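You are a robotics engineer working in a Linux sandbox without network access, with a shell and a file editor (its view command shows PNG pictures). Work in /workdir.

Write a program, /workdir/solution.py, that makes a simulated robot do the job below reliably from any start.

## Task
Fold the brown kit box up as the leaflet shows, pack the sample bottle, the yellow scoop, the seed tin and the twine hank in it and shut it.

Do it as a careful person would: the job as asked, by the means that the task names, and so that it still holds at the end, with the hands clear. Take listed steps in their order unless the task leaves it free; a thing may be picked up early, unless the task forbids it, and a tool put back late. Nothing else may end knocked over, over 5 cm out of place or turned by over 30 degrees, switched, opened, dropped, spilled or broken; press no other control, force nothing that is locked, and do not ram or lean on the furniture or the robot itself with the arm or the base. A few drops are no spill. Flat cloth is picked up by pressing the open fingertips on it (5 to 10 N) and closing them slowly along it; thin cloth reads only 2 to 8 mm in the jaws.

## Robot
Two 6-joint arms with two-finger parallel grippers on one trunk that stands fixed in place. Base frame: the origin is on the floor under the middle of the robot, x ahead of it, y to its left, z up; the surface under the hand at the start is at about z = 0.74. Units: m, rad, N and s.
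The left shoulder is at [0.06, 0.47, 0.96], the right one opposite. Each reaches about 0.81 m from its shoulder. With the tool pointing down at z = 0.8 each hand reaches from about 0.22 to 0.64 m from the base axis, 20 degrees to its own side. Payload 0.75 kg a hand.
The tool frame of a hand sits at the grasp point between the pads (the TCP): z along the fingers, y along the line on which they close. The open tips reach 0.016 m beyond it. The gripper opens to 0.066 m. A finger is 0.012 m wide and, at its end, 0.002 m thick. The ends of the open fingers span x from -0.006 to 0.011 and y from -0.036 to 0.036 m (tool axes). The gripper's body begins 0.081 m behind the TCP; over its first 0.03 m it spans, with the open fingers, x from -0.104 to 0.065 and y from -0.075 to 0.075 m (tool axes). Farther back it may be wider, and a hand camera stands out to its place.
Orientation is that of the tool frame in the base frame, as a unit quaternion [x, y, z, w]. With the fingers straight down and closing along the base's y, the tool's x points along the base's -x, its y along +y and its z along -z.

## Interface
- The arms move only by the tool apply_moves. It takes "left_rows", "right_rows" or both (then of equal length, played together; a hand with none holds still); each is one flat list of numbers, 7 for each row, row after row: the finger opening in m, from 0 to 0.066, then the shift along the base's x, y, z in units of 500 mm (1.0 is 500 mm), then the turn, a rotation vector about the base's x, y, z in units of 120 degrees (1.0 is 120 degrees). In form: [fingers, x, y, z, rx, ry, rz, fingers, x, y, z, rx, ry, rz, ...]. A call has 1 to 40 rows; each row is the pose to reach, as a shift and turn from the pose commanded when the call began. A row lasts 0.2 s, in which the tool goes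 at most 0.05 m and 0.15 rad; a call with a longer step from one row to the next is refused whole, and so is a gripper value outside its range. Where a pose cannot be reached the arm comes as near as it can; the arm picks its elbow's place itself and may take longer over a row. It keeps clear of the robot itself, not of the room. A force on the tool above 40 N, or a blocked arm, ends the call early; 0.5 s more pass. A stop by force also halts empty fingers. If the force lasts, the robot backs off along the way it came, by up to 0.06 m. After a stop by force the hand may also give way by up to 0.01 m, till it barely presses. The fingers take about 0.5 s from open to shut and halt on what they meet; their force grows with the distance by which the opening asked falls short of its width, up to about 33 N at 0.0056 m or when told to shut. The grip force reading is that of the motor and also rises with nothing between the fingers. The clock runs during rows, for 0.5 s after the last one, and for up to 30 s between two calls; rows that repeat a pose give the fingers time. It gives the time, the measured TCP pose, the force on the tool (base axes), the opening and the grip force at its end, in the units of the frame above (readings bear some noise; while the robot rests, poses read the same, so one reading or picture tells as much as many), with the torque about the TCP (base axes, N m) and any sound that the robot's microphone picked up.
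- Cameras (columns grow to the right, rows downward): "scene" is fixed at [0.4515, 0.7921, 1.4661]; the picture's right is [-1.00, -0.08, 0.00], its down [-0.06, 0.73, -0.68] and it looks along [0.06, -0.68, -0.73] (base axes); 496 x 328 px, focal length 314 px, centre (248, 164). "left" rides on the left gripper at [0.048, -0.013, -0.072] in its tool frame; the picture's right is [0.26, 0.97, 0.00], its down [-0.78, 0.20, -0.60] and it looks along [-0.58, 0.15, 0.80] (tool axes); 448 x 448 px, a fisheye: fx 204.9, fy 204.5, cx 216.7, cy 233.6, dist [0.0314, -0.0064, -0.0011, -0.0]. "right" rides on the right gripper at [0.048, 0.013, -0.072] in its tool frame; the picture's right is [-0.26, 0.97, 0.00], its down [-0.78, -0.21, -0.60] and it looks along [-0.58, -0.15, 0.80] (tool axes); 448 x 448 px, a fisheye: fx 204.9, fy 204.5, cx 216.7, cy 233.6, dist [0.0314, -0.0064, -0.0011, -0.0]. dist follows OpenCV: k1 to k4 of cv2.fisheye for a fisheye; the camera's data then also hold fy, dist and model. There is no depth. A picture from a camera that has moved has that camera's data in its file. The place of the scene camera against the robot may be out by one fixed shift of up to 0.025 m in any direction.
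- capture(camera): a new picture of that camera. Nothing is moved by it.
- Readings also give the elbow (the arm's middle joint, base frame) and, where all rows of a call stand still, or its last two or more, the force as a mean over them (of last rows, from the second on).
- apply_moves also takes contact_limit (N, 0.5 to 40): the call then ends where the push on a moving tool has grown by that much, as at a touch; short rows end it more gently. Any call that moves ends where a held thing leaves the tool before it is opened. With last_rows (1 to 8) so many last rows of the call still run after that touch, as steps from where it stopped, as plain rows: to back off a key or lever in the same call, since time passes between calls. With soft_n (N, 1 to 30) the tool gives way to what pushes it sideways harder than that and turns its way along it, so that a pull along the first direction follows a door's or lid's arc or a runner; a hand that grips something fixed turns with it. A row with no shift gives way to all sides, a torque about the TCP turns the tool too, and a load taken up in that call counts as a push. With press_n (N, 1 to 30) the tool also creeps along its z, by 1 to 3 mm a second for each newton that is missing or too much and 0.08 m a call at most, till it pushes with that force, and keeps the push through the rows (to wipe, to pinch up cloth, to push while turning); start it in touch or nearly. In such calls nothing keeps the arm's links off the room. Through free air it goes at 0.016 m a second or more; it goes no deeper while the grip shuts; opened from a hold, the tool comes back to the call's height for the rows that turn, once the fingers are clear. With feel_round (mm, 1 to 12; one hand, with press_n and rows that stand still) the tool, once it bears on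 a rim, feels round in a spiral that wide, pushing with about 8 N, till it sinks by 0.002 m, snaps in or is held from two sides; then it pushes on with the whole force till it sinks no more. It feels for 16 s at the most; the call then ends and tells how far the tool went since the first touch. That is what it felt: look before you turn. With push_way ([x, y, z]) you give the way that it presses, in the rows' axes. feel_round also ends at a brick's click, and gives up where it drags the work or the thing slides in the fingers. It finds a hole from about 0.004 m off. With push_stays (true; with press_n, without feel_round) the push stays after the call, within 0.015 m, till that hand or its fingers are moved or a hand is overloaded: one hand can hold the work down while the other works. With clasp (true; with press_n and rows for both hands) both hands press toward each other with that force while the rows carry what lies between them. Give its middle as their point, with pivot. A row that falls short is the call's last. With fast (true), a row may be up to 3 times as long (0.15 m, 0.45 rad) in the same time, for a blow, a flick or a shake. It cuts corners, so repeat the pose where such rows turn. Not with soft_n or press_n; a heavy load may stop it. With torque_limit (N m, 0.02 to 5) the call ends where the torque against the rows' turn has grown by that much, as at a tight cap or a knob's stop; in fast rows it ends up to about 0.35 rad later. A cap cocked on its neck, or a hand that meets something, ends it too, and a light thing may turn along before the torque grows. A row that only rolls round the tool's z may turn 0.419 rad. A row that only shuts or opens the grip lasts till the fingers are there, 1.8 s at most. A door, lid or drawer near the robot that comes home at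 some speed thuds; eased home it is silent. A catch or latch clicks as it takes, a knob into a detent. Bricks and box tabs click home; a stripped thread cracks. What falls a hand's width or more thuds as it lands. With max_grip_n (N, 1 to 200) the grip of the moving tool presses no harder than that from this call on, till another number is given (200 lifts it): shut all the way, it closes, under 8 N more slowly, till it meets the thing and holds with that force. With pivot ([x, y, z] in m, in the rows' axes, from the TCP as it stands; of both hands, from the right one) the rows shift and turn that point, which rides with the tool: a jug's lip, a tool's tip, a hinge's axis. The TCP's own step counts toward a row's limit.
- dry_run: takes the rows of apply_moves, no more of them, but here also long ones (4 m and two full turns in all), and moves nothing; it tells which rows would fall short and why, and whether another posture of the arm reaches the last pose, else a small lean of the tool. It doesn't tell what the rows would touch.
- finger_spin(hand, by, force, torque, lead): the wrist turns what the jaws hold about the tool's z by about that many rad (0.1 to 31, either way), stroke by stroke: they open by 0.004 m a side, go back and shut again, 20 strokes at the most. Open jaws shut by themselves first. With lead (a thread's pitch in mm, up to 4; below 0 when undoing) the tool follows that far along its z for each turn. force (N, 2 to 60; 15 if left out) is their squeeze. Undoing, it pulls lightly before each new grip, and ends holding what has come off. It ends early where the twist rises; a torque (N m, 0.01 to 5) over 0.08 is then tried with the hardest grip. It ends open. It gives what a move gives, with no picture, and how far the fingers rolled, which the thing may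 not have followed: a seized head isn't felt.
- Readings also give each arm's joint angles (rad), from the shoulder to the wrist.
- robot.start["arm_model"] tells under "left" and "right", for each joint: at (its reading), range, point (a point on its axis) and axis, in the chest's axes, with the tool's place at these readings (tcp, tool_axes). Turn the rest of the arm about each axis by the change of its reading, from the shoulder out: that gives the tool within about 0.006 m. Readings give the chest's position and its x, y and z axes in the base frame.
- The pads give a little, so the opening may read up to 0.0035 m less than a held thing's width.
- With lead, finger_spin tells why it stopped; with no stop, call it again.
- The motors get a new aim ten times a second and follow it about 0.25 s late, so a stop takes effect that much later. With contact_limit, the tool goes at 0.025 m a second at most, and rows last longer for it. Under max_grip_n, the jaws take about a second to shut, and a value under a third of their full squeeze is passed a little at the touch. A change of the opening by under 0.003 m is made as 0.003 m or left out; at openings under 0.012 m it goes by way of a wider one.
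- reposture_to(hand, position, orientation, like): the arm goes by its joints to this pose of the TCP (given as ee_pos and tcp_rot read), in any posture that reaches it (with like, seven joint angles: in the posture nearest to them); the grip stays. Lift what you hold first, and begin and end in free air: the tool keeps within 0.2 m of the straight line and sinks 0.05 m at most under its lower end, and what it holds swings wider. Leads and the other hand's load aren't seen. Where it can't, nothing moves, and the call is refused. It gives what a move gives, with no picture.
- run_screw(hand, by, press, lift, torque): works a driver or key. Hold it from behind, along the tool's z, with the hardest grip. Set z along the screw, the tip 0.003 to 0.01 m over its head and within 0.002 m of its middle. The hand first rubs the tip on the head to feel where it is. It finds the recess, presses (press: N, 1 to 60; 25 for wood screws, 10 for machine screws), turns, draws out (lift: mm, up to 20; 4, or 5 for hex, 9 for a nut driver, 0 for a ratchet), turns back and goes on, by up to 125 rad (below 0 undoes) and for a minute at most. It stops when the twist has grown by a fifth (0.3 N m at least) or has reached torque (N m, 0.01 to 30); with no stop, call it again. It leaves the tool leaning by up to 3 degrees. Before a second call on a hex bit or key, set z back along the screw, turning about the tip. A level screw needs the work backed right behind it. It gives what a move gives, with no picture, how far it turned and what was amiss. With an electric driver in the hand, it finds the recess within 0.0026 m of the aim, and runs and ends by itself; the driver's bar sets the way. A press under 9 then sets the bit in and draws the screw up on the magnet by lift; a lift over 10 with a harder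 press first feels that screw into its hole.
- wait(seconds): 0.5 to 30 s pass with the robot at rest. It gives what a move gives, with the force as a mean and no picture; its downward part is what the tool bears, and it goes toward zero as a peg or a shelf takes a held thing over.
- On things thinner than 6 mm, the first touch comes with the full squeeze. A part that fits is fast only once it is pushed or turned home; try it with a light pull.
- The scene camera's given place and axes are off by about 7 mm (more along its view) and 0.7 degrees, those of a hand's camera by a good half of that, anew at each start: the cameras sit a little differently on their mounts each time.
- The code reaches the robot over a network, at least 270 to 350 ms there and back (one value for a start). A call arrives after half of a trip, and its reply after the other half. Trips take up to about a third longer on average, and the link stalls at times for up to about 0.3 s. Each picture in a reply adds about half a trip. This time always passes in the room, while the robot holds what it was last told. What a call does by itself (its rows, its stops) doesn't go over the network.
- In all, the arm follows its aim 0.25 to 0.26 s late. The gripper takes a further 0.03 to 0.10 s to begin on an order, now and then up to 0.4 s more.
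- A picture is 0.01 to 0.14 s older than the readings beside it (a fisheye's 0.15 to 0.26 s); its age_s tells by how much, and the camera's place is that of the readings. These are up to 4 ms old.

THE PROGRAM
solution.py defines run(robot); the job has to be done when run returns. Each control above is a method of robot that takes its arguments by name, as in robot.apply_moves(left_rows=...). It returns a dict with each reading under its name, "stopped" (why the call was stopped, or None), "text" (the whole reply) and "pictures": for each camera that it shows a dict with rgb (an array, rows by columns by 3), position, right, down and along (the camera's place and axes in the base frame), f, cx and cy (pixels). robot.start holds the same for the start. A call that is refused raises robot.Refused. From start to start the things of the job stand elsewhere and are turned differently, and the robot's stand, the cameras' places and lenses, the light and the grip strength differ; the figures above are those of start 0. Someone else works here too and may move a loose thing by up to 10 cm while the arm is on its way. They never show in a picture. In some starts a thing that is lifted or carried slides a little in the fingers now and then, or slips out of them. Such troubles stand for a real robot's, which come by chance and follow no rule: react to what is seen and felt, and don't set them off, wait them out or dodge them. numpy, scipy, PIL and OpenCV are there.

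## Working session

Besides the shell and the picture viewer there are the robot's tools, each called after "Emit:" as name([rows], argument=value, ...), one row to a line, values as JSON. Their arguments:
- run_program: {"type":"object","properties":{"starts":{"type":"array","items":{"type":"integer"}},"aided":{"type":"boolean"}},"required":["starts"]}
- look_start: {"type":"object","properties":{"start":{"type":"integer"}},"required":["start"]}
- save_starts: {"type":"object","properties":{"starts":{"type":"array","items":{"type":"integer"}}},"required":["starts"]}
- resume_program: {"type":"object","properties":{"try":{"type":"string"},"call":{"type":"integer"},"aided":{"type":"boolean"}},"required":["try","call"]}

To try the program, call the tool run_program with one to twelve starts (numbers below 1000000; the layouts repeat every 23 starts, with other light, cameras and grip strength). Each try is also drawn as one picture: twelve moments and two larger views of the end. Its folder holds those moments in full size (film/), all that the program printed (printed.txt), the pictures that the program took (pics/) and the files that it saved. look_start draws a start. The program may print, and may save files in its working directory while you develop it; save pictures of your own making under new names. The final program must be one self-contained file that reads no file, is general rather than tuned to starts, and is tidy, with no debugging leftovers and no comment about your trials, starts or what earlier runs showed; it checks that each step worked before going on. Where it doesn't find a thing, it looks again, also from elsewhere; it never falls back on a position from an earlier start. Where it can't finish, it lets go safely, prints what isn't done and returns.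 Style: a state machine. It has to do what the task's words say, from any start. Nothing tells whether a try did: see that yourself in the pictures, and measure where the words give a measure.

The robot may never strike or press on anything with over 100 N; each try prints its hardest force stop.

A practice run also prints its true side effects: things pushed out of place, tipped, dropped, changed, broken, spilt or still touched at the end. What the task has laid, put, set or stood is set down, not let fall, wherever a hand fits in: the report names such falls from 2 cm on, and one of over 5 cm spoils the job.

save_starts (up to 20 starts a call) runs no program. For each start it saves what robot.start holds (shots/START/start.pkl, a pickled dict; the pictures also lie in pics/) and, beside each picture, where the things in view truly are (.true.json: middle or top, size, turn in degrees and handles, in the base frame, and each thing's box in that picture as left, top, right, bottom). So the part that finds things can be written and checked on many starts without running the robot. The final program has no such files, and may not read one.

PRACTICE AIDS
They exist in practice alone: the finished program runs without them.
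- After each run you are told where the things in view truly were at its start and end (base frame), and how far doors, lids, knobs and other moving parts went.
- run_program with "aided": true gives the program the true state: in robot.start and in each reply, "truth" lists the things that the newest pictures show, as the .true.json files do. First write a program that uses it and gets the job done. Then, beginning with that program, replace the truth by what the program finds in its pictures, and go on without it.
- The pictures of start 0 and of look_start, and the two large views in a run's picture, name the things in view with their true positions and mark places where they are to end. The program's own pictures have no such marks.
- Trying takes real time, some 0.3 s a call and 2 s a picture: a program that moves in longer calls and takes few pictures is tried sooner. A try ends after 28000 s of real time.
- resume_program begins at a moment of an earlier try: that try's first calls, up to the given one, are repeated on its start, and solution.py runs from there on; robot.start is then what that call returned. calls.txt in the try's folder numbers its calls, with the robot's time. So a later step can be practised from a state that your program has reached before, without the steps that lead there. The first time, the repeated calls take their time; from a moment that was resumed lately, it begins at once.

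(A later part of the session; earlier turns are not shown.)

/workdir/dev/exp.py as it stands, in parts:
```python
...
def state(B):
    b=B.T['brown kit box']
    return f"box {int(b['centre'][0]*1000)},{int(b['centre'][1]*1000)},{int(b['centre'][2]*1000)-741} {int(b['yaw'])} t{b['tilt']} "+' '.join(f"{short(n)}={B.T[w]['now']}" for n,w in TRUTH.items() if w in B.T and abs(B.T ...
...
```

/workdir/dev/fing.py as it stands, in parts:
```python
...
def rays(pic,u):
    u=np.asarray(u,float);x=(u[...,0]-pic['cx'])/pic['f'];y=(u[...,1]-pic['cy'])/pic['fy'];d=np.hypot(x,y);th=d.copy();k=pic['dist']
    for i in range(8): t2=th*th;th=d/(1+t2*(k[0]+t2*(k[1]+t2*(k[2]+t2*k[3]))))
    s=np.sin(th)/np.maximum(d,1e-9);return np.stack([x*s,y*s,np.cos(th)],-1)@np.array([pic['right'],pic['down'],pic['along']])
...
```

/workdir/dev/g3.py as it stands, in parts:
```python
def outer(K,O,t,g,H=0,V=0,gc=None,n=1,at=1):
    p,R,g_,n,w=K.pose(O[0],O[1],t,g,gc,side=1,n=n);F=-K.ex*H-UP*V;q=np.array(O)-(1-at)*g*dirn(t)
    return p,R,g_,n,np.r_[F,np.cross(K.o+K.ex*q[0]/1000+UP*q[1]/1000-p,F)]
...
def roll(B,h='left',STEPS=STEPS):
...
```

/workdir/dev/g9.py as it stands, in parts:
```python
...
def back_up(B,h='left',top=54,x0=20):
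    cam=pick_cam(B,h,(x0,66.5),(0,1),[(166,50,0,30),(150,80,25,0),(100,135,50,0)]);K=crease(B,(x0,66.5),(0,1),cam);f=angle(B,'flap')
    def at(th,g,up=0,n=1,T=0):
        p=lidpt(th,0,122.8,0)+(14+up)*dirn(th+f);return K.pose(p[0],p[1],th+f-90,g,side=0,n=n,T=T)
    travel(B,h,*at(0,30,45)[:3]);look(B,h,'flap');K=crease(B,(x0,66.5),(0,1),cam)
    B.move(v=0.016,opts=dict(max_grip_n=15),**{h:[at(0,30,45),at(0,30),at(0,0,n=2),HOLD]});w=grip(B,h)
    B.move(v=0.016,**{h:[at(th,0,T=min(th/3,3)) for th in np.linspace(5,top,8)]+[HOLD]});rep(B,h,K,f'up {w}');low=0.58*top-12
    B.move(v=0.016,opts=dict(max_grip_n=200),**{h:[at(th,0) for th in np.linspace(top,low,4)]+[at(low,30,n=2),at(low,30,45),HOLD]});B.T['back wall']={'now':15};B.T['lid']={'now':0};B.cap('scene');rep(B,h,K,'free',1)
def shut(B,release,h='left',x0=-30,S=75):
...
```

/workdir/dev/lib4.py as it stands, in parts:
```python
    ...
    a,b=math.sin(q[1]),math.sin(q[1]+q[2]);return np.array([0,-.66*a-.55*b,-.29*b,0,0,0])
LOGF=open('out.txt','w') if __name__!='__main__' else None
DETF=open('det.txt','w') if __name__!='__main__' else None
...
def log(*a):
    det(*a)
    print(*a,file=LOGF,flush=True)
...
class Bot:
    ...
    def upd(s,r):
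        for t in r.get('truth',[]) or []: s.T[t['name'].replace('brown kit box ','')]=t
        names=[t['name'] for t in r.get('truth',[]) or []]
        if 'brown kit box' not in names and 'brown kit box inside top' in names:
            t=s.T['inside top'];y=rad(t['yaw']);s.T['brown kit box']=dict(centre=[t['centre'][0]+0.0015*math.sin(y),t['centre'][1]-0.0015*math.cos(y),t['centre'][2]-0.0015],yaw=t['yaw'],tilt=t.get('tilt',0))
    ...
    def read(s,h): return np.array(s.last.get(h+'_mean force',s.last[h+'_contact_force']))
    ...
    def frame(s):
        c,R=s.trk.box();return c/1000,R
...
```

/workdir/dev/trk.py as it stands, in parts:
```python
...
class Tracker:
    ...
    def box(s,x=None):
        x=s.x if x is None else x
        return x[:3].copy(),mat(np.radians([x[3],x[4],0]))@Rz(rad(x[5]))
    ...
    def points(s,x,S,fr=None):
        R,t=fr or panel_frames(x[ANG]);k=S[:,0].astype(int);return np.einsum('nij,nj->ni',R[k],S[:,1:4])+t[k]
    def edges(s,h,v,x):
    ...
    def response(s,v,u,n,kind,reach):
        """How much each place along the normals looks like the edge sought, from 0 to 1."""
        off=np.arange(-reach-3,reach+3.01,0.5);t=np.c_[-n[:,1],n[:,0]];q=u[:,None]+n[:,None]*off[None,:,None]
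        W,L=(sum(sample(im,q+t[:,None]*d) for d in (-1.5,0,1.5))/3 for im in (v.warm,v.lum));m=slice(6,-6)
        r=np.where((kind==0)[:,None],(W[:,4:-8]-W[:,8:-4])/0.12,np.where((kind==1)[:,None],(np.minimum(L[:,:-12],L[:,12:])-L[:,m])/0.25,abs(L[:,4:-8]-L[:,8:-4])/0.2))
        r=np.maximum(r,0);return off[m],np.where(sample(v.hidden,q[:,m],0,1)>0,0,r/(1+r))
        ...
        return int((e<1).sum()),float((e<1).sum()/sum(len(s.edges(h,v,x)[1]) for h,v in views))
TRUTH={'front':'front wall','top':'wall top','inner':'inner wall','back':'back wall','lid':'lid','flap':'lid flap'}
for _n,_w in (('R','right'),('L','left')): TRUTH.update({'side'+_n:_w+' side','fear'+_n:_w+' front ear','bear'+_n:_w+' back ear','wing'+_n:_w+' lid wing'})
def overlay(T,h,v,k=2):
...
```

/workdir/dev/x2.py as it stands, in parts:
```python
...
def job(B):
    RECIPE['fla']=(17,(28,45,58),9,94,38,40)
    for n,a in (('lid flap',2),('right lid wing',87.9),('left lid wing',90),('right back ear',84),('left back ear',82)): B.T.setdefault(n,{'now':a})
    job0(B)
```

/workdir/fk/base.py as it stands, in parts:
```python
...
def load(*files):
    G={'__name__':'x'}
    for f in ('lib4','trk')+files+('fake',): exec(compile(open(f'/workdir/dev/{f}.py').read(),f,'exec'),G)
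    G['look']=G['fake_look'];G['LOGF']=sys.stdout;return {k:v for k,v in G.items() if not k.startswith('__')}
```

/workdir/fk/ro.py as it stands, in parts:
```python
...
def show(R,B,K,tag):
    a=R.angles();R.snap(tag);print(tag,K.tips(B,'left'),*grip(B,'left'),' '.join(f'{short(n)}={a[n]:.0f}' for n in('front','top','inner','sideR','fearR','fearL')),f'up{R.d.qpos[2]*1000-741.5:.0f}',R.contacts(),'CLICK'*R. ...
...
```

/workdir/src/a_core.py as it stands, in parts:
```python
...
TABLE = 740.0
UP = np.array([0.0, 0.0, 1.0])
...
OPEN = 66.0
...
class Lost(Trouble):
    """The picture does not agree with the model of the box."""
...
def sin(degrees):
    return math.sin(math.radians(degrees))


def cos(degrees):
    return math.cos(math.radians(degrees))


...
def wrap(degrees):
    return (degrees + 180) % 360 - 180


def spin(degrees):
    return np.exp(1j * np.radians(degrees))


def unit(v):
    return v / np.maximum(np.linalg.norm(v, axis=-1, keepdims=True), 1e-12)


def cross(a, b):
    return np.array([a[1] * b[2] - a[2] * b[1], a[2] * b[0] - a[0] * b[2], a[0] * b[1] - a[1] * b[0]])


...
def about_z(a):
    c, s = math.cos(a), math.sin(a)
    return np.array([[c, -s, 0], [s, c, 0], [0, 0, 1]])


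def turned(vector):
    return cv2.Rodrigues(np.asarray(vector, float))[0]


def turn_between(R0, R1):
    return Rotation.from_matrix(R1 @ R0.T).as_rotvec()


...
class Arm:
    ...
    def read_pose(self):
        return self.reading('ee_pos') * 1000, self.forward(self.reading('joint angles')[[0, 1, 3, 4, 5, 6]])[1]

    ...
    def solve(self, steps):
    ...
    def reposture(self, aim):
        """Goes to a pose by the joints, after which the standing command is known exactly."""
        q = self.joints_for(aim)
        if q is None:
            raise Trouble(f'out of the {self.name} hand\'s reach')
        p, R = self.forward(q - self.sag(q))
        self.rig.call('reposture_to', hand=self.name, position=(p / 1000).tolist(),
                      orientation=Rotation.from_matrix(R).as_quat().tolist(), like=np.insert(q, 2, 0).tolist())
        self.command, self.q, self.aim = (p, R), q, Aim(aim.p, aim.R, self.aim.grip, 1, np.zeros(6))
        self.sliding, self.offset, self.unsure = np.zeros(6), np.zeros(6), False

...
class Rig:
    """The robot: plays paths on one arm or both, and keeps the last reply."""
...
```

```bash
cd /workdir && cat > src/b_model.py <<'EOF'


# ------------------------------------------------------------------------------------------------ pictures
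def sample(image, pixels, order=1, outside=0):
    return map_coordinates(image, [pixels[..., 1], pixels[..., 0]], order=order, cval=outside)


class View:
    """A picture of a hand's fisheye camera, with the pose that the hand read."""

    def __init__(self, arm, picture):
        self.arm, self.lens, self.rgb = arm, picture, picture['rgb']
        self.p, self.R = arm.read_pose()
        self.lever = np.array(picture['position']) * 1000 - self.p
        self.axes = np.array([picture['right'], picture['down'], picture['along']]).T
        smooth = cv2.GaussianBlur(self.rgb.astype(np.float32), (0, 0), 0.7)
        self.warm = np.log((smooth[..., 0] + 25) / (smooth[..., 2] + 25))
        self.light = np.log(smooth.sum(2) + 60)
        total = self.rgb.sum(2)
        dark = (total < np.clip(0.45 * np.percentile(total, 75), 130, 230)) & (self.warm < 0.42)
        self.hidden = cv2.dilate(cv2.morphologyEx(np.uint8(dark), cv2.MORPH_OPEN, np.ones((8, 8))), np.ones((6, 6)))

    def project(self, points, camera):
        local = (points - camera[0]) @ camera[1]
        off = np.hypot(local[..., 0], local[..., 1])
        angle, k, lens = np.arctan2(off, local[..., 2]), self.lens['dist'], self.lens
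        scale = angle * np.polyval([*k[::-1], 1], angle * angle) / np.maximum(off, 1e-9)
        return local[..., :2] * scale[..., None] * [lens['f'], lens['fy']] + [lens['cx'], lens['cy']]

    def normals(self, points, along, outward, camera):
        """Where points of edges show, and the edges' outward normals in the picture."""
        pixels = self.project(points, camera)
        normals = unit(self.project(points + along * 0.5, camera) - pixels)[:, ::-1] * [1, -1]
        facing = (normals * (self.project(points + outward * 0.5, camera) - pixels)).sum(1)
        return pixels, normals * np.sign(facing)[:, None]

    def mount_error(self):
        """How far the camera sits off its given place, in the tool's axes, from where the open fingertips show."""
        fingers = np.array([[[1.4, -59.8, 16], [9.8, -33, 16], [-0.4, -33, 16], [-36.4, -46.1, 16]],
                            [[1.7, 68.9, 16], [9.8, 33, 16], [-0.4, 33, 16], [-32.1, 53.8, 16]]])
        edges = []
        for c in fingers * [1, -self.arm.side, 1]:
            c[:, 1] -= np.sign(c[1, 1]) * (OPEN - self.arm.gap) / 2
            for a, b, places in ((c[1], c[0], np.arange(1.5, 12)), (c[1], c[2], np.arange(2, 8.5, 0.6)),
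                                 (c[2], c[3], np.arange(2, 14, 1.2))):
                along = unit(b - a)
                out = cross(along, UP) * np.sign(cross(along, UP) @ (a - c.mean(0)))
                edges += [(a + along * t, along, out) for t in places]
        points, along, out = np.array(edges).transpose(1, 0, 2)
        camera = self.R.T @ self.lever, self.R.T @ self.axes
        normals = self.normals(points, along, out, camera)[1]
        total = self.rgb.astype(float).sum(2)
        light, total = gaussian_filter(np.log(total + 30), 0.6), gaussian_filter(total, 0.5)
        grid = np.arange(-9, 9.1)
        errors = np.stack(np.meshgrid(grid, grid, grid * 1.6), -1).reshape(-1, 3) @ camera[1].T
        pixels = self.project(points - errors[:, None], camera)
        contrast = sum((sample(light, pixels + d * normals) - sample(light, pixels - d * normals)).clip(-0.5, 0.7)
                       for d in (1, 2.5))
        error, across = errors[contrast.mean(1).argmax()], np.arange(-3, 3.01, 0.25)
        for _ in range(3):
            pixels = self.project(points - error, camera)
            profile = sample(total, pixels[:, None] + normals[:, None] * across[:, None])
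            rise = np.gradient(profile, axis=1).clip(0) ** 2 + 1e-9
            seen = pixels + normals * (rise @ across / rise.sum(1))[:, None]
            error = least_squares(lambda e: ((self.project(points - e, camera) - seen) * normals).sum(1), error,
                                  loss='cauchy', f_scale=0.5).x
        return error


# ------------------------------------------------------------------------------------------------ the box
# Drawn flat about the middle of its base: x toward its right side, y toward the lid.
Panel = namedtuple('Panel', 'parent hinge out corners')
THICK = 3.0


def blank_panels():
    def even(half):
        return half + [(-x, y) for x, y in half[::-1]]

    panels = {
        'base': Panel(None, (0, 0), (1, 0), even([(101.5, -66.5), (101.5, 66.5)])),
        'front': Panel('base', (0, -66.5), (0, -1), even([(102.5, -109.5), (102.5, -66.5)])),
        'top': Panel('front', (0, -109.5), (0, -1), even([(98.6, -116.5), (99, -109.5)])),
        'inner': Panel('top', (0, -116.5), (0, -1), even([(96.5, -156), (98.6, -116.5)])),
        'back': Panel('base', (0, 66.5), (0, 1), even([(102.5, 66.5), (102.5, 109.7)])),
        'lid': Panel('back', (0, 109.7), (0, 1), even([(96.6, 109.7), (96.6, 232.5)])),
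        'flap': Panel('lid', (0, 232.5), (0, 1), even([(90, 232.5), (79.5, 267.5)]))}
    for sign, hand in ((1, 'right'), (-1, 'left')):
        for name, parent, hinge, out, corners in (
                ('side', 'base', (101.5, 0), (1, 0), [(101.5, -63.3), (145, -63.3), (145, 63.3), (101.5, 63.3)]),
                ('front ear', f'{hand} side', (123, -63.3), (0, -1),
                 [(104.5, -117), (133, -117), (143, -98), (143, -63.3), (104.5, -63.3)]),
                ('back ear', f'{hand} side', (123, 63.3), (0, 1),
                 [(104.5, 63.3), (143, 63.3), (143, 95), (133, 112), (104.5, 112)]),
                ('wing', 'lid', (96.6, 185), (1, 0),
                 [(96.6, 113), (103, 116), (115, 128), (130, 155), (130, 214), (96.6, 226.5)])):
            panels[f'{hand} {name}'] = Panel(parent, (sign * hinge[0], hinge[1]), (sign * out[0], out[1]),
                                             [(sign * x, y) for x, y in corners][::sign])
    return panels


PANELS = blank_panels()
NUMBER = {name: k for k, name in enumerate(PANELS)}


def carried_by(name):
    """The numbers of a panel and of all that hang on it."""
    return [NUMBER[name]] + [k for child, panel in PANELS.items() if panel.parent == name for k in carried_by(child)]


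def blank_outline():
    """Each panel's bounding planes, points along its edges, and points on its face; a point is a row of panel
    number, place, direction of the edge and whether it lies in a slot."""
    planes, edges, faces = [], [], []
    for k, (name, panel) in enumerate(PANELS.items()):
        corners, bounds = np.array(panel.corners, float), [(0, 0, 1, THICK), (0, 0, -1, 0)]
        for a, b in zip(corners, np.roll(corners, -1, 0)):
            length, d = np.linalg.norm(b - a), unit(b - a)
            bounds.append((d[1], -d[0], 0, d[1] * a[0] - d[0] * a[1]))
            for t in np.linspace(0, length, max(2, round(length / 4.5)) * 2 + 1)[1::2]:
                x, y = a + d * t
                on_tab = name == 'inner' and y < -155.9 and 36 < abs(x) < 76
                if 1.5 < t < length - 1.5 and (not on_tab or 42 < abs(x) < 70):
                    edges += [(k, x, y - 2.5 * on_tab, z, *d, 0, 0) for z in (0, THICK)]
            for t in np.arange(9, length, 18):
                faces.append((k, *(a + d * t + np.array([-d[1], d[0]]) * (3 if name == 'top' else 7)), THICK))
        planes.append(np.array(bounds, float))
    edges += [(0, sign * x, -59.35, THICK / 2, 1, 0, 0, 1) for sign in (1, -1) for x in np.arange(40, 72, 3.5)]
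    return planes, np.array(edges), np.array(faces)


PLANES, EDGES, FACES = blank_outline()
AGAINST_TABLE, SLOT, AGAINST_CARD = range(3)


class Shape:
    """The blank with its creases bent to given angles."""

    def __init__(self, angles):
        frames = {None: (np.eye(3), np.zeros(3))}
        for (name, panel), angle in zip(PANELS.items(), angles):
            (R, t), hinge = frames[panel.parent], np.array([*panel.hinge, THICK / 2])
            bend = turned(np.array([panel.out[1], -panel.out[0], 0]) * math.radians(angle))
            frames[name] = R @ bend, t + R @ (hinge - bend @ hinge)
        self.R, self.t = (np.array([frames[name][i] for name in PANELS]) for i in (0, 1))

    def directions(self, rows, vectors):
        return np.einsum('nij,nj->ni', self.R[rows[:, 0].astype(int)], vectors)

    def points(self, rows):
        return self.directions(rows, rows[:, 1:4]) + self.t[rows[:, 0].astype(int)]

    def cast(self, origin, rays):
        """How far each ray goes till it meets a panel, and which panel that is."""
        reach, met = np.full(len(rays), np.inf), np.full(len(rays), -1)
        for k, planes in enumerate(PLANES):
            normals = planes[:, :3] @ self.R[k].T
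            slope = normals @ rays.T
            slope[abs(slope) < 1e-9] = 1e-9
            t = (planes[:, 3] + normals @ (self.t[k] - origin))[:, None] / slope
            enter = np.where(slope < 0, t, -np.inf).max(0)
            hit = (enter < np.where(slope > 0, t, np.inf).min(0)) & (enter > 0) & (enter < reach)
            reach[hit], met[hit] = enter[hit], k
        return reach, met


class Box:
    """A Kalman filter on the edges that the hand cameras see. Its state holds the box's place, tilt and yaw, the angle
    of each crease, and each hand's error of place and turn."""
    CREASES = slice(6, 6 + len(PANELS))
    HANDS = {'left': slice(CREASES.stop, CREASES.stop + 6), 'right': slice(CREASES.stop + 6, CREASES.stop + 12)}

    def __init__(self):
        self.x = np.r_[440, 260, TABLE, np.zeros(15 + len(PANELS))]
        self.P = np.diag(np.r_[15, 15, 0.2, 0.1, 0.1, 5, np.zeros(len(PANELS)), [5, 5, 5, 3, 3, 3] * 2] ** 2)
        self.doubts = {}  # creases that have been worked since the last look, with the range they may now lie in
        self.seen_from = {}

    def __getitem__(self, name):
        return self.x[6 + NUMBER[name]]

    @property
    def centre(self):
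        return complex(*self.x[:2])

    @property
    def yaw(self):
        return self.x[5]

    def direction(self, v):
        return about_z(math.radians(self.yaw)) @ np.r_[v, 0][:3]

    def world(self, point):
        return np.r_[self.x[:2], TABLE] + self.direction(point)

    def local(self, point):
        return about_z(-math.radians(self.yaw)) @ (point - np.r_[self.x[:2], TABLE])

    def rim(self):
        """Points all round the panels, in the box's own axes."""
        return Shape(self.x[self.CREASES]).points(EDGES[::10])

    def assume(self, index, value, spread):
        self.x[index], self.P[index, :], self.P[:, index] = value, 0, 0
        self.P[index, index] = np.square(spread)

    def loosen(self, index, spread):
        index = np.arange(len(self.x))[index]
        self.P[index, index] += np.square(spread)

    def doubt(self, name, low, high):
        old = self.doubts.get(name, (low, high))
        self.doubts[name] = min(low, old[0]), max(high, old[1])

    def moved(self, centre, yaw, spread):
        self.x[[0, 1, 5]] = centre.real, centre.imag, yaw
        self.loosen([0, 1, 5], [spread, spread, spread / 2])

    def hand_error(self, arm, x):
        error = x[self.HANDS[arm.name]]
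        return error[:3].copy(), turned(np.radians(error[3:]))

    def eye(self, view, x):
        """The camera's place and axes in the base frame."""
        shift, twist = self.hand_error(view.arm, x)
        return view.p + shift + twist @ view.lever, twist @ view.axes

    def camera(self, view, x):
        """The camera's place and axes in the box's frame."""
        R = turned(np.radians([x[3], x[4], 0])) @ about_z(math.radians(x[5]))
        place, axes = self.eye(view, x)
        return R.T @ (place - x[:3]), R.T @ axes

    def edges(self, view, x):
        """The points of the outline that should show: their rows, pixels, normals and what lies behind them."""
        shape, camera = Shape(x[self.CREASES]), self.camera(view, x)
        points = shape.points(EDGES)
        clear = sample(view.hidden, view.project(points, camera), 0, 1) == 0
        rows, points = EDGES[clear], points[clear]
        ray, along = points - camera[0], shape.directions(rows, rows[:, 4:7])
        distance, side = np.linalg.norm(ray, axis=1), unit(np.cross(ray, along))
        reach, met = (a.reshape(2, -1) for a in shape.cast(camera[0], unit(np.r_[ray - side * 0.4, ray + side * 0.4])))
        near, far, flip = reach.min(0), reach.max(0), reach[0] > reach[1]
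        side[flip] *= -1
        seen = (np.where(flip, met[1], met[0]) == rows[:, 0]) & (abs(near - distance) < 3)
        beyond = shape.cast(camera[0], unit(ray + side * (1 + distance[:, None] * 0.022)))[0]
        kind = np.select([(rows[:, 7] > 0) & (near > distance - 5), rows[:, 7] > 0, seen & np.isinf(far + 0 * distance)
                          & np.isinf(beyond), seen & np.isfinite(far) & (far > distance + 7)],
                         [SLOT, -1, AGAINST_TABLE, AGAINST_CARD], -1)
        ok = (kind >= 0) & (ray @ camera[1][:, 2] > 0.3 * distance) & (abs((ray * along).sum(1)) < 0.97 * distance)
        return rows[ok], *view.normals(points[ok], along[ok], side[ok], camera), kind[ok]

    @staticmethod
    def response(view, pixels, normals, kind, reach):
        """How much each place along the normals looks like the edge sought, from 0 to 1."""
        across = np.arange(-reach - 3, reach + 3.01, 0.5)
        line, along = pixels[:, None] + normals[:, None] * across[:, None], normals[:, None, ::-1] * [1, -1]
        warm, light = (sum(sample(image, line + along * d) for d in (-1.5, 0, 1.5)) / 3
                       for image in (view.warm, view.light))
        strength = np.choose(kind[:, None], [(warm[:, 4:-8] - warm[:, 8:-4]) / 0.12,
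                                             (np.minimum(light[:, :-12], light[:, 12:]) - light[:, 6:-6]) / 0.25,
                                             abs(light[:, 4:-8] - light[:, 8:-4]) / 0.2]).clip(0)
        return across[6:-6], np.where(sample(view.hidden, line[:, 6:-6], 0, 1) > 0, 0, strength / (1 + strength))

    def evidence(self, views, x, reach):
        """Grows with each edge that shows where this state puts it, and falls with each that does not."""
        total = 0
        for view in views:
            _, pixels, normals, kind = self.edges(view, x)
            if len(kind):
                found = self.response(view, pixels, normals, kind, reach)[1].max(1).clip(0, 0.55)
                total += (found - np.choose(kind, [0.28, 0.2, 0.2])).sum()
        return total

    def matches(self, view, x, reach, skip):
        rows, pixels, normals, kind = self.edges(view, x)
        across, strength = self.response(view, pixels, normals, kind, reach)
        j = (strength * (1 - 0.3 * (across / reach) ** 2))[:, 1:-1].argmax(1) + 1
        before, best, after = (strength[np.arange(len(j)), j + d] for d in (-1, 0, 1))
        fine = np.clip(0.5 * (before - after) / np.minimum(before - 2 * best + after, -1e-9), -1, 1)
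        weight = np.choose(kind, [1, 1, 0.5]) * np.minimum(1, best * 2) * (best > 0.2) * ~np.isin(rows[:, 0], skip)
        return rows, pixels + normals * (across[j] + 0.5 * fine)[:, None], normals, weight, kind

    def update(self, views, reaches, skip=()):
        """Pulls the model's edges onto the pictures'; tells how many points fit, and what share of the sure ones."""
        x, prior = self.x.copy(), np.linalg.inv(self.P + 1e-6 * np.eye(len(self.x)))
        for reach in reaches:
            found = [self.matches(view, x, reach, skip) for view in views]

            def misses(state):
                shape = Shape(state[self.CREASES])
                return np.concatenate([((view.project(shape.points(rows), self.camera(view, state)) - seen)
                                        * normals).sum(1) for view, (rows, seen, normals, *_) in zip(views, found)])

            miss, step = misses(x), np.zeros(len(x))
            J = np.array([(misses(x + d * 0.01) - miss) / 0.01 for d in np.eye(len(x))]).T
            weight, kind = (np.concatenate([own[i] for own in found]) for i in (3, 4))
            for scale in np.repeat(np.maximum([reach / 2, reach / 4, reach / 7], [0.8, 0.6, 0.5]), 3):
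                w = weight / (1 + ((miss + J @ step) / scale) ** 2) / max(scale, 1) ** 2
                information = prior + J.T @ (J * w[:, None])
                step = np.linalg.solve(information, prior @ (self.x - x) - J.T @ (w * miss))
            x += step
        self.x, self.P = x, np.linalg.inv(information)
        fits, sure = (abs(miss + J @ step) < 1.2) & (weight > 0), kind != AGAINST_CARD
        return int(fits.sum()), (fits[sure].sum() + 3) / (sure.sum() + 5)

    def places_like(self, view, reach, turn, step):
        """The few places and yaws, within reach and turn of the present one, where the box best covers card colour."""
        inside = Shape(self.x[self.CREASES]).points(FACES)
        plan = np.zeros((140, 140), np.uint8)
        for k, panel in enumerate(PANELS.values()):
            corners = Shape(self.x[self.CREASES]).points(np.array([(k, *c, 0) for c in panel.corners]))
            cv2.fillConvexPoly(plan, np.int32(np.round(corners[:, :2] / 5 + 70)), 1)
        ring = np.argwhere(cv2.dilate(plan, np.ones((7, 7))) > cv2.dilate(plan, np.ones((3, 3))))[::7, ::-1]
        points = np.r_[inside, np.c_[(ring - 70) * 5, np.zeros(len(ring))]]
        vote = np.r_[np.ones(len(inside)), -np.ones(len(ring))]
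        warm = view.warm[view.hidden == 0]
        card = np.clip((view.warm - np.clip(np.percentile(warm, 3), -0.2, 0.3) - 0.3) / 0.12, -1, 1) * (view.hidden == 0)
        grid = np.arange(-reach, reach + 1, step)
        centres, scores = (self.centre + grid + 1j * grid[:, None]).ravel(), []
        yaws = self.yaw + np.arange(-turn, turn + 0.1, step / 2.5)
        for yaw in yaws:
            flat = centres[:, None] + spin(yaw) * (points[:, 0] + 1j * points[:, 1])
            world = np.stack([flat.real, flat.imag, np.broadcast_to(points[:, 2] + TABLE, flat.shape)], -1)
            scores.append(sample(card, view.project(world, self.eye(view, self.x)), 0) @ vote)
        scores, best = np.array(scores), []
        for _ in range(3):
            i, j = np.unravel_index(scores.argmax(), scores.shape)
            best.append((centres[j], yaws[i]))
            scores[np.ix_(abs(wrap(yaws - yaws[i])) < step * 2, abs(centres - centres[j]) < step * 4)] = -np.inf
        return best

    def fit(self, views, doubts):
        """Fits the panels that were left alone, then tries each doubted crease through its range, then fits all."""
        for name, (low, high) in doubts.items():
            self.assume(6 + NUMBER[name], np.clip(self[name], low, high), 0.1)
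        if doubts:
            spread = self.P.copy()
            self.update(views, (14, 8, 4), [k for name in doubts for k in carried_by(name)])
            for name, (low, high) in list(doubts.items()) * min(2, len(doubts)):
                angles, trial = np.arange(low, high + 2, 3.0), self.x.copy()
                scores = []
                for trial[6 + NUMBER[name]] in angles:
                    scores.append(self.evidence(views, trial, 2.5))
                self.x[6 + NUMBER[name]] = angles[np.argmax(scores - 0.01 * abs(angles - self[name]))]
            self.P = spread
            self.loosen([6 + NUMBER[name] for name in doubts], 4)
        return self.update(views, (6, 4, 2.5, 2) if doubts else (14, 9, 6, 4, 2.5, 2))

    def drift(self, views):
        """What may have changed unnoticed since the last look; the hands' errors are known to stay small."""
        self.loosen([0, 1, 5], [2, 2, 1])
        self.assume([2, 3, 4], [TABLE, 0, 0], [0.3, 0.2, 0.2])
        self.loosen(self.CREASES, np.r_[0, np.where(abs(self.x[self.CREASES][1:]) > 3, 2, 0.3)])
        for view in views:
            p, R = self.seen_from.get(view.arm, (view.p, view.R))
            far = np.linalg.norm(view.p - p) / 50 + np.linalg.norm(turn_between(R, view.R)) / 0.3
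            self.loosen(self.HANDS[view.arm.name], np.repeat([1, 0.5], 3) * min(0.5 + far, 3))
            self.seen_from[view.arm] = view.p, view.R
            for i, spread in zip(self.HANDS[view.arm.name].start + np.array([0, 1, 5]), (15, 15, 8)):
                gain = self.P[:, i] / (self.P[i, i] + spread ** 2)
                self.x, self.P = self.x - gain * self.x[i], self.P - np.outer(gain, self.P[i])

    def observe(self, views, search):
        """Brings the state up to date. Where the edges don't fit, the box is looked for within the search's reach."""
        self.drift(views)
        x, P, results = self.x.copy(), self.P.copy(), []

        def attempt(place):
            self.x, self.P = x.copy(), P.copy()
            if place:
                self.moved(*place, 5)
            count, share = self.fit(views, self.doubts)
            results.append((self.evidence(views, self.x, 1.5), count >= 12 and share > 0.5, self.x, self.P))
            self.x, self.P = x, P
            return count >= 25 and share > 0.7

        if not attempt(None):
            any(attempt(place) for place in self.places_like(views[0], *search))
        _, good, best, spread = max(results, key=lambda result: result[0])
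        if not good:
            raise Lost('the box does not show where it should')
        self.x, self.P, self.doubts = best, spread, {}
EOF
sed -i 's/seen \& np.isinf(far + 0 \* distance)/seen \& np.isinf(far)/' src/b_model.py
cat > dev/replay_old.py <<'EOF'
# replays old-format logs through the new tracker
import sys,pickle,time,numpy as np
G={'__name__':'x'};exec(open('src/a_core.py').read()+open('src/b_model.py').read(),G);globals().update({k:v for k,v in G.items() if k[:2]!='__'})
TR={'front':'front wall','top':'wall top','inner':'inner wall','back':'back wall','lid':'lid','flap':'lid flap'}
for n in PANELS:
    if ' ' in n: TR[n]=n.replace('wing','lid wing')
class R: pass
def run(d,verbose=0):
    L=pickle.load(open(f'runs/{d}/log.pkl','rb'));r=R();r.start=L[0]['last'];rig=Rig(r);box=Box();T={};old={};mount={};rng=np.random.default_rng(0);first=True;bad=0;n=0;t0=time.time()
    for i,e in enumerate(L):
        for t in e['truth'] or []: T[t['name'].replace('brown kit box ','')]=t
        names=[t['name'] for t in e['truth'] or []]
        if 'brown kit box' not in names and 'brown kit box inside top' in names:
            t=T['inside top'];y=np.radians(t['yaw']);T['brown kit box']=dict(centre=[t['centre'][0]+0.0015*np.sin(y),t['centre'][1]-0.0015*np.cos(y),0],yaw=t['yaw'],tilt=t.get('tilt',0))
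        if e['cam']=='scene': continue
        rig.reply=e['last'];arm=getattr(rig,e['cam']);v=View(arm,e['pic'])
        if arm not in mount: mount[arm]=v.mount_error()
        v.lever=v.lever+v.R@mount[arm];b=T['brown kit box'];c=complex(*b['centre'][:2])*1000;now={k:T[w]['now'] for k,w in TR.items() if w in T}
        search=(24,10,4)
        if first:
            for k,a in now.items(): box.x[6+NUMBER[k]]=a
            search=(160,180,14);box.x[5]=0
        else:
            if abs(c-old['c'])>15 or abs(wrap(b['yaw']-old['yaw']))>8: box.moved(box.centre+c-old['c']+complex(*rng.normal(0,5,2)),box.yaw+wrap(b['yaw']-old['yaw'])+rng.normal(0,3),6)
            for k,a in now.items():
                if abs(a-old.get(k,0))>5: o=rng.uniform(-12,12);box.doubt(k,a+o-20,a+o+20)
        old=dict(now,c=c,yaw=b['yaw']);first=False;dd=list(box.doubts);msg='';n+=1
        try: box.observe([v],search)
        except Lost: msg='LOST'
        err={k:round(box[k]-a) for k,a in now.items() if abs(box[k]-a)>4};dc=box.centre-c;dy=wrap(box.yaw-b['yaw'])
        if msg or err or abs(dc)>12 or abs(dy)>4 or verbose:
            bad+=1;print(f' {i} {e["tag"][:8]} {e["cam"][0]} {msg} {dc.real:.0f},{dc.imag:.0f},{dy:.0f} t{b["tilt"]}',err,'' if not err else [k for k in dd if k in err])
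            for k in err: box.x[6+NUMBER[k]]=now[k]
            if abs(dc)>12 or abs(dy)>4: box.moved(c,b['yaw'],3);box.assume(np.arange(21,33),0,[5,5,5,3,3,3]*2)
    print(d,n,'looks',bad,'bad',round((time.time()-t0)/n,2),'s each',flush=True)
if __name__=='__main__':
    for d in sys.argv[1:]: run(d)
EOF
export OMP_NUM_THREADS=1; (python3 dev/replay_old.py 066_start1 > /tmp/a.txt 2>&1 &  python3 dev/replay_old.py 049_start0 > /tmp/b.txt 2>&1; wait); cut -c1-170 /tmp/a.txt | tail -40; cut -c1-170 /tmp/b.txt | tail -40
```

```text
 7 sideL l  -1,-4,1 t0 {'left side': -4} ['left side']
 13 sideL l  -4,-6,1 t0 {'left front ear': 10, 'left back ear': 20} ['left front ear', 'left back ear']
 14 free l  -6,-8,1 t0 {'left side': 14, 'left front ear': -8, 'left back ear': 7} ['left side', 'left front ear', 'left back ear']
 17 135 l  -2,-5,1 t0 {'left front ear': -4, 'left back ear': 10} ['left front ear', 'left back ear']
 19 press l  -2,-5,1 t0 {'left side': -4} []
 21 carry l  -6,-6,-1 t0 {'left side': 5} ['left side']
 31 sideR l  9,1,-2 t0 {'right back ear': 10} ['right back ear']
 35 135 l  5,-2,-1 t0 {'right back ear': 11} ['right back ear']
 36 press l  8,-1,0 t0 {'right back ear': 18} ['right back ear']
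 37 press l  7,-1,0 t0 {'right back ear': 6} ['right back ear']
 44 free l  3,-2,1 t0 {'left side': 6} []
 51 inner l  -1,-2,1 t0 {'top': 7, 'inner': -10} ['top', 'inner']
 52 up l  -0,-1,1 t0 {'top': -5, 'inner': 5, 'left side': 4} ['top', 'inner']
 54 inner l  1,-2,1 t0 {'top': 19, 'inner': -24} ['top', 'inner']
 55 up l  1,-1,2 t0 {'top': -13, 'inner': 15} ['top', 'inner']
 56 down l  0,-1,2 t0 {'right side': 7} []
 57 inner l  1,-3,1 t0 {'top': -9, 'inner': 8} ['top', 'inner']
 58 up l  2,-2,2 t0 {'top': 10, 'inner': -13} ['inner']
 60 inner l  2,-3,2 t0 {'top': 14, 'inner': -13} ['top', 'inner']
 61 free l  2,-2,2 t0 {'top': -22, 'inner': 22, 'right side': 5} ['top', 'inner']
 63 down l  -0,-2,1 t0 {'top': -6} []
 65 up l  -1,-2,2 t0 {'top': -15, 'inner': 10, 'right side': 5} ['top', 'inner']
 66 down l  -0,-2,3 t0 {'inner': -5, 'left side': 4} ['inner']
 67 front l  -0,-3,3 t0 {'right front ear': -9, 'left front ear': 7} ['right front ear', 'left front ear']
 70 up H7 V2 l  -0,-4,1 t3 {'right front ear': -6, 'left front ear': -5} []
 72 tilt H5  l  -2,-4,2 t4 {'right back ear': 5} []
 74 over H4  l  -2,-4,1 t5 {'inner': -5} []
 75 flat H3  l  -1,-4,1 t0 {'top': 9, 'right front ear': -12, 'left front ear': -5} ['top', 'right front ear']
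 77 half H-1 l  -2,-3,1 t0 {'top': -6, 'right front ear': -7, 'left front ear': 4} ['right front ear']
 79 shut H-3 l  -3,-2,1 t0 {'inner': -7, 'left side': -5} ['inner']
 80 down H3  l  17,-9,1 t0 {'top': -10} ['top']
 81 shut H3  l  9,-3,-1 t1 {'inner': -5} ['inner']
 82 open l  8,-4,-0 t0 {'left side': 5} []
 83 yaw l  2,2,-2 t0 {'top': 6, 'inner': -4, 'left front ear': 4} []
 85 V8 l  4,4,-2 t3 {'front': 9, 'inner': -5, 'right front ear': 7, 'left front ear': 7} ['inner']
 86 V20 l  4,2,-2 t0 {'right front ear': 5, 'left side': -5} []
066_start1 88 looks 36 bad 0.29 s each
 10 sideL l  -5,-3,-0 t0 {'left front ear': 10, 'left back ear': 17} ['left front ear', 'left back ear']
 14  d41 135 l  -6,-4,-0 t0 {'left front ear': 8} ['left front ear']
 16  157 P17 l  -5,-5,-2 t0 {'left side': -5, 'left back ear': 5} ['left back ear']
 17  168 P21 l  -3,-6,-2 t0 {'left side': -7, 'left back ear': 4} ['left side', 'left back ear']
 26 sideR l  -1,-4,-2 t0 {'right side': -6} ['right side']
 32 down l  -1,1,-0 t0 {'left front ear': -4} []
 34  150 P12 l  4,-1,-1 t0 {'right back ear': 5} ['right back ear']
 38 carry l  -8,9,-3 t0 {'right front ear': -4} []
 41 ear l  -5,2,-0 t0 {'right side': 5} []
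 42 fearR l  -4,2,-1 t2 {'right front ear': -5} ['right front ear']
 49 inner l  -6,2,-1 t0 {'top': 5, 'inner': -10, 'right front ear': 5} ['top', 'inner']
 50 up l  -5,7,-0 t0 {'top': -15, 'inner': 16} ['top', 'inner']
 52 inner l  -5,4,-2 t0 {'top': 10, 'inner': -12, 'right front ear': 6} ['top', 'inner']
 53 up l  -5,5,-1 t0 {'right side': 5} []
 55 inner l  -7,3,-2 t0 {'top': 10, 'inner': -24} ['top', 'inner']
 56 free l  -5,4,-2 t0 {'top': -15, 'inner': 12, 'left back ear': 11} ['top', 'inner']
 58 inner l  -8,1,-2 t0 {'top': -16, 'inner': 15} ['top', 'inner']
 60 down l  -8,3,-2 t0 {'inner': -4, 'left side': 4} []
 61 inner l  -9,1,-3 t0 {'top': 24, 'inner': -24, 'left front ear': -4} ['top', 'inner']
 62 free l  -8,2,-2 t0 {'top': -24, 'inner': 23} ['top', 'inner']
 64 down l  -8,2,-2 t0 {'left side': 4} []
 65 front l  -4,0,-3 t0 {'front': 22, 'top': -19, 'right side': 4, 'left front ear': 4} ['front', 'top']
 66 up l  -5,1,-1 t0 {'top': -11, 'inner': 7} ['top']
 67 down l  -6,1,-1 t0 {'left side': 5} []
 68 front l  -6,0,-2 t0 {'front': 15, 'top': -17, 'right front ear': -5, 'left front ear': -5} ['front', 'top']
 69 free l  -5,1,-3 t0 {'front': -4, 'top': 5, 'left front ear': 8} ['front', 'top']
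 71 up H7 V2 l  -4,-1,-2 t2 {'right front ear': -4, 'left front ear': -7} ['right front ear', 'left front ear']
 72   H5 V3 l  -4,-1,-2 t2 {'inner': -4} []
 73 tilt H5  l  -7,-2,-1 t5 {'right side': 4} []
 75 over H4  l  -7,-4,-2 t8 {'inner': -6, 'left front ear': 5} []
 76 90 H1 V5 l  -9,-5,-1 t2 {'front': -4, 'top': 20, 'inner': -4} ['top', 'inner']
 78 115 H-2  l  -10,5,-3 t0 {'top': 13, 'inner': -12, 'lid': 5} ['top', 'inner']
 80 140 H-1  l  -7,2,-3 t0 {'inner': -7, 'left side': 4} ['inner']
 82 160 H-0  l  -2,-0,-3 t0 {'inner': 5, 'left wing': 4} ['inner']
 84 180 H-1  l  -2,-2,-3 t0 {'top': -6, 'inner': 16} ['inner']
 85   H-3 V2 l  -2,-2,-3 t0 {'left wing': 5} []
 86 free l  4,9,-4 t11 {'front': 9, 'top': 12, 'inner': -13, 'flap': -5, 'right side': -10} ['front', 'top', 'inner']
049_start0 86 looks 37 bad 0.3 s each
```

```bash
cd /workdir && python3 - <<'EOF'
import pickle,cv2,numpy as np
L=pickle.load(open('runs/066_start1/log.pkl','rb'))
ims=[cv2.resize(L[i]['pic']['rgb'][::-1,::-1,::-1],None,fx=1.15,fy=1.15,interpolation=cv2.INTER_CUBIC) for i in (14,44,55,61,67,77)]
cv2.imwrite('v/a.png',np.vstack([np.hstack(ims[:3]),np.hstack(ims[3:])]))
EOF
```

```text
(no output)
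```

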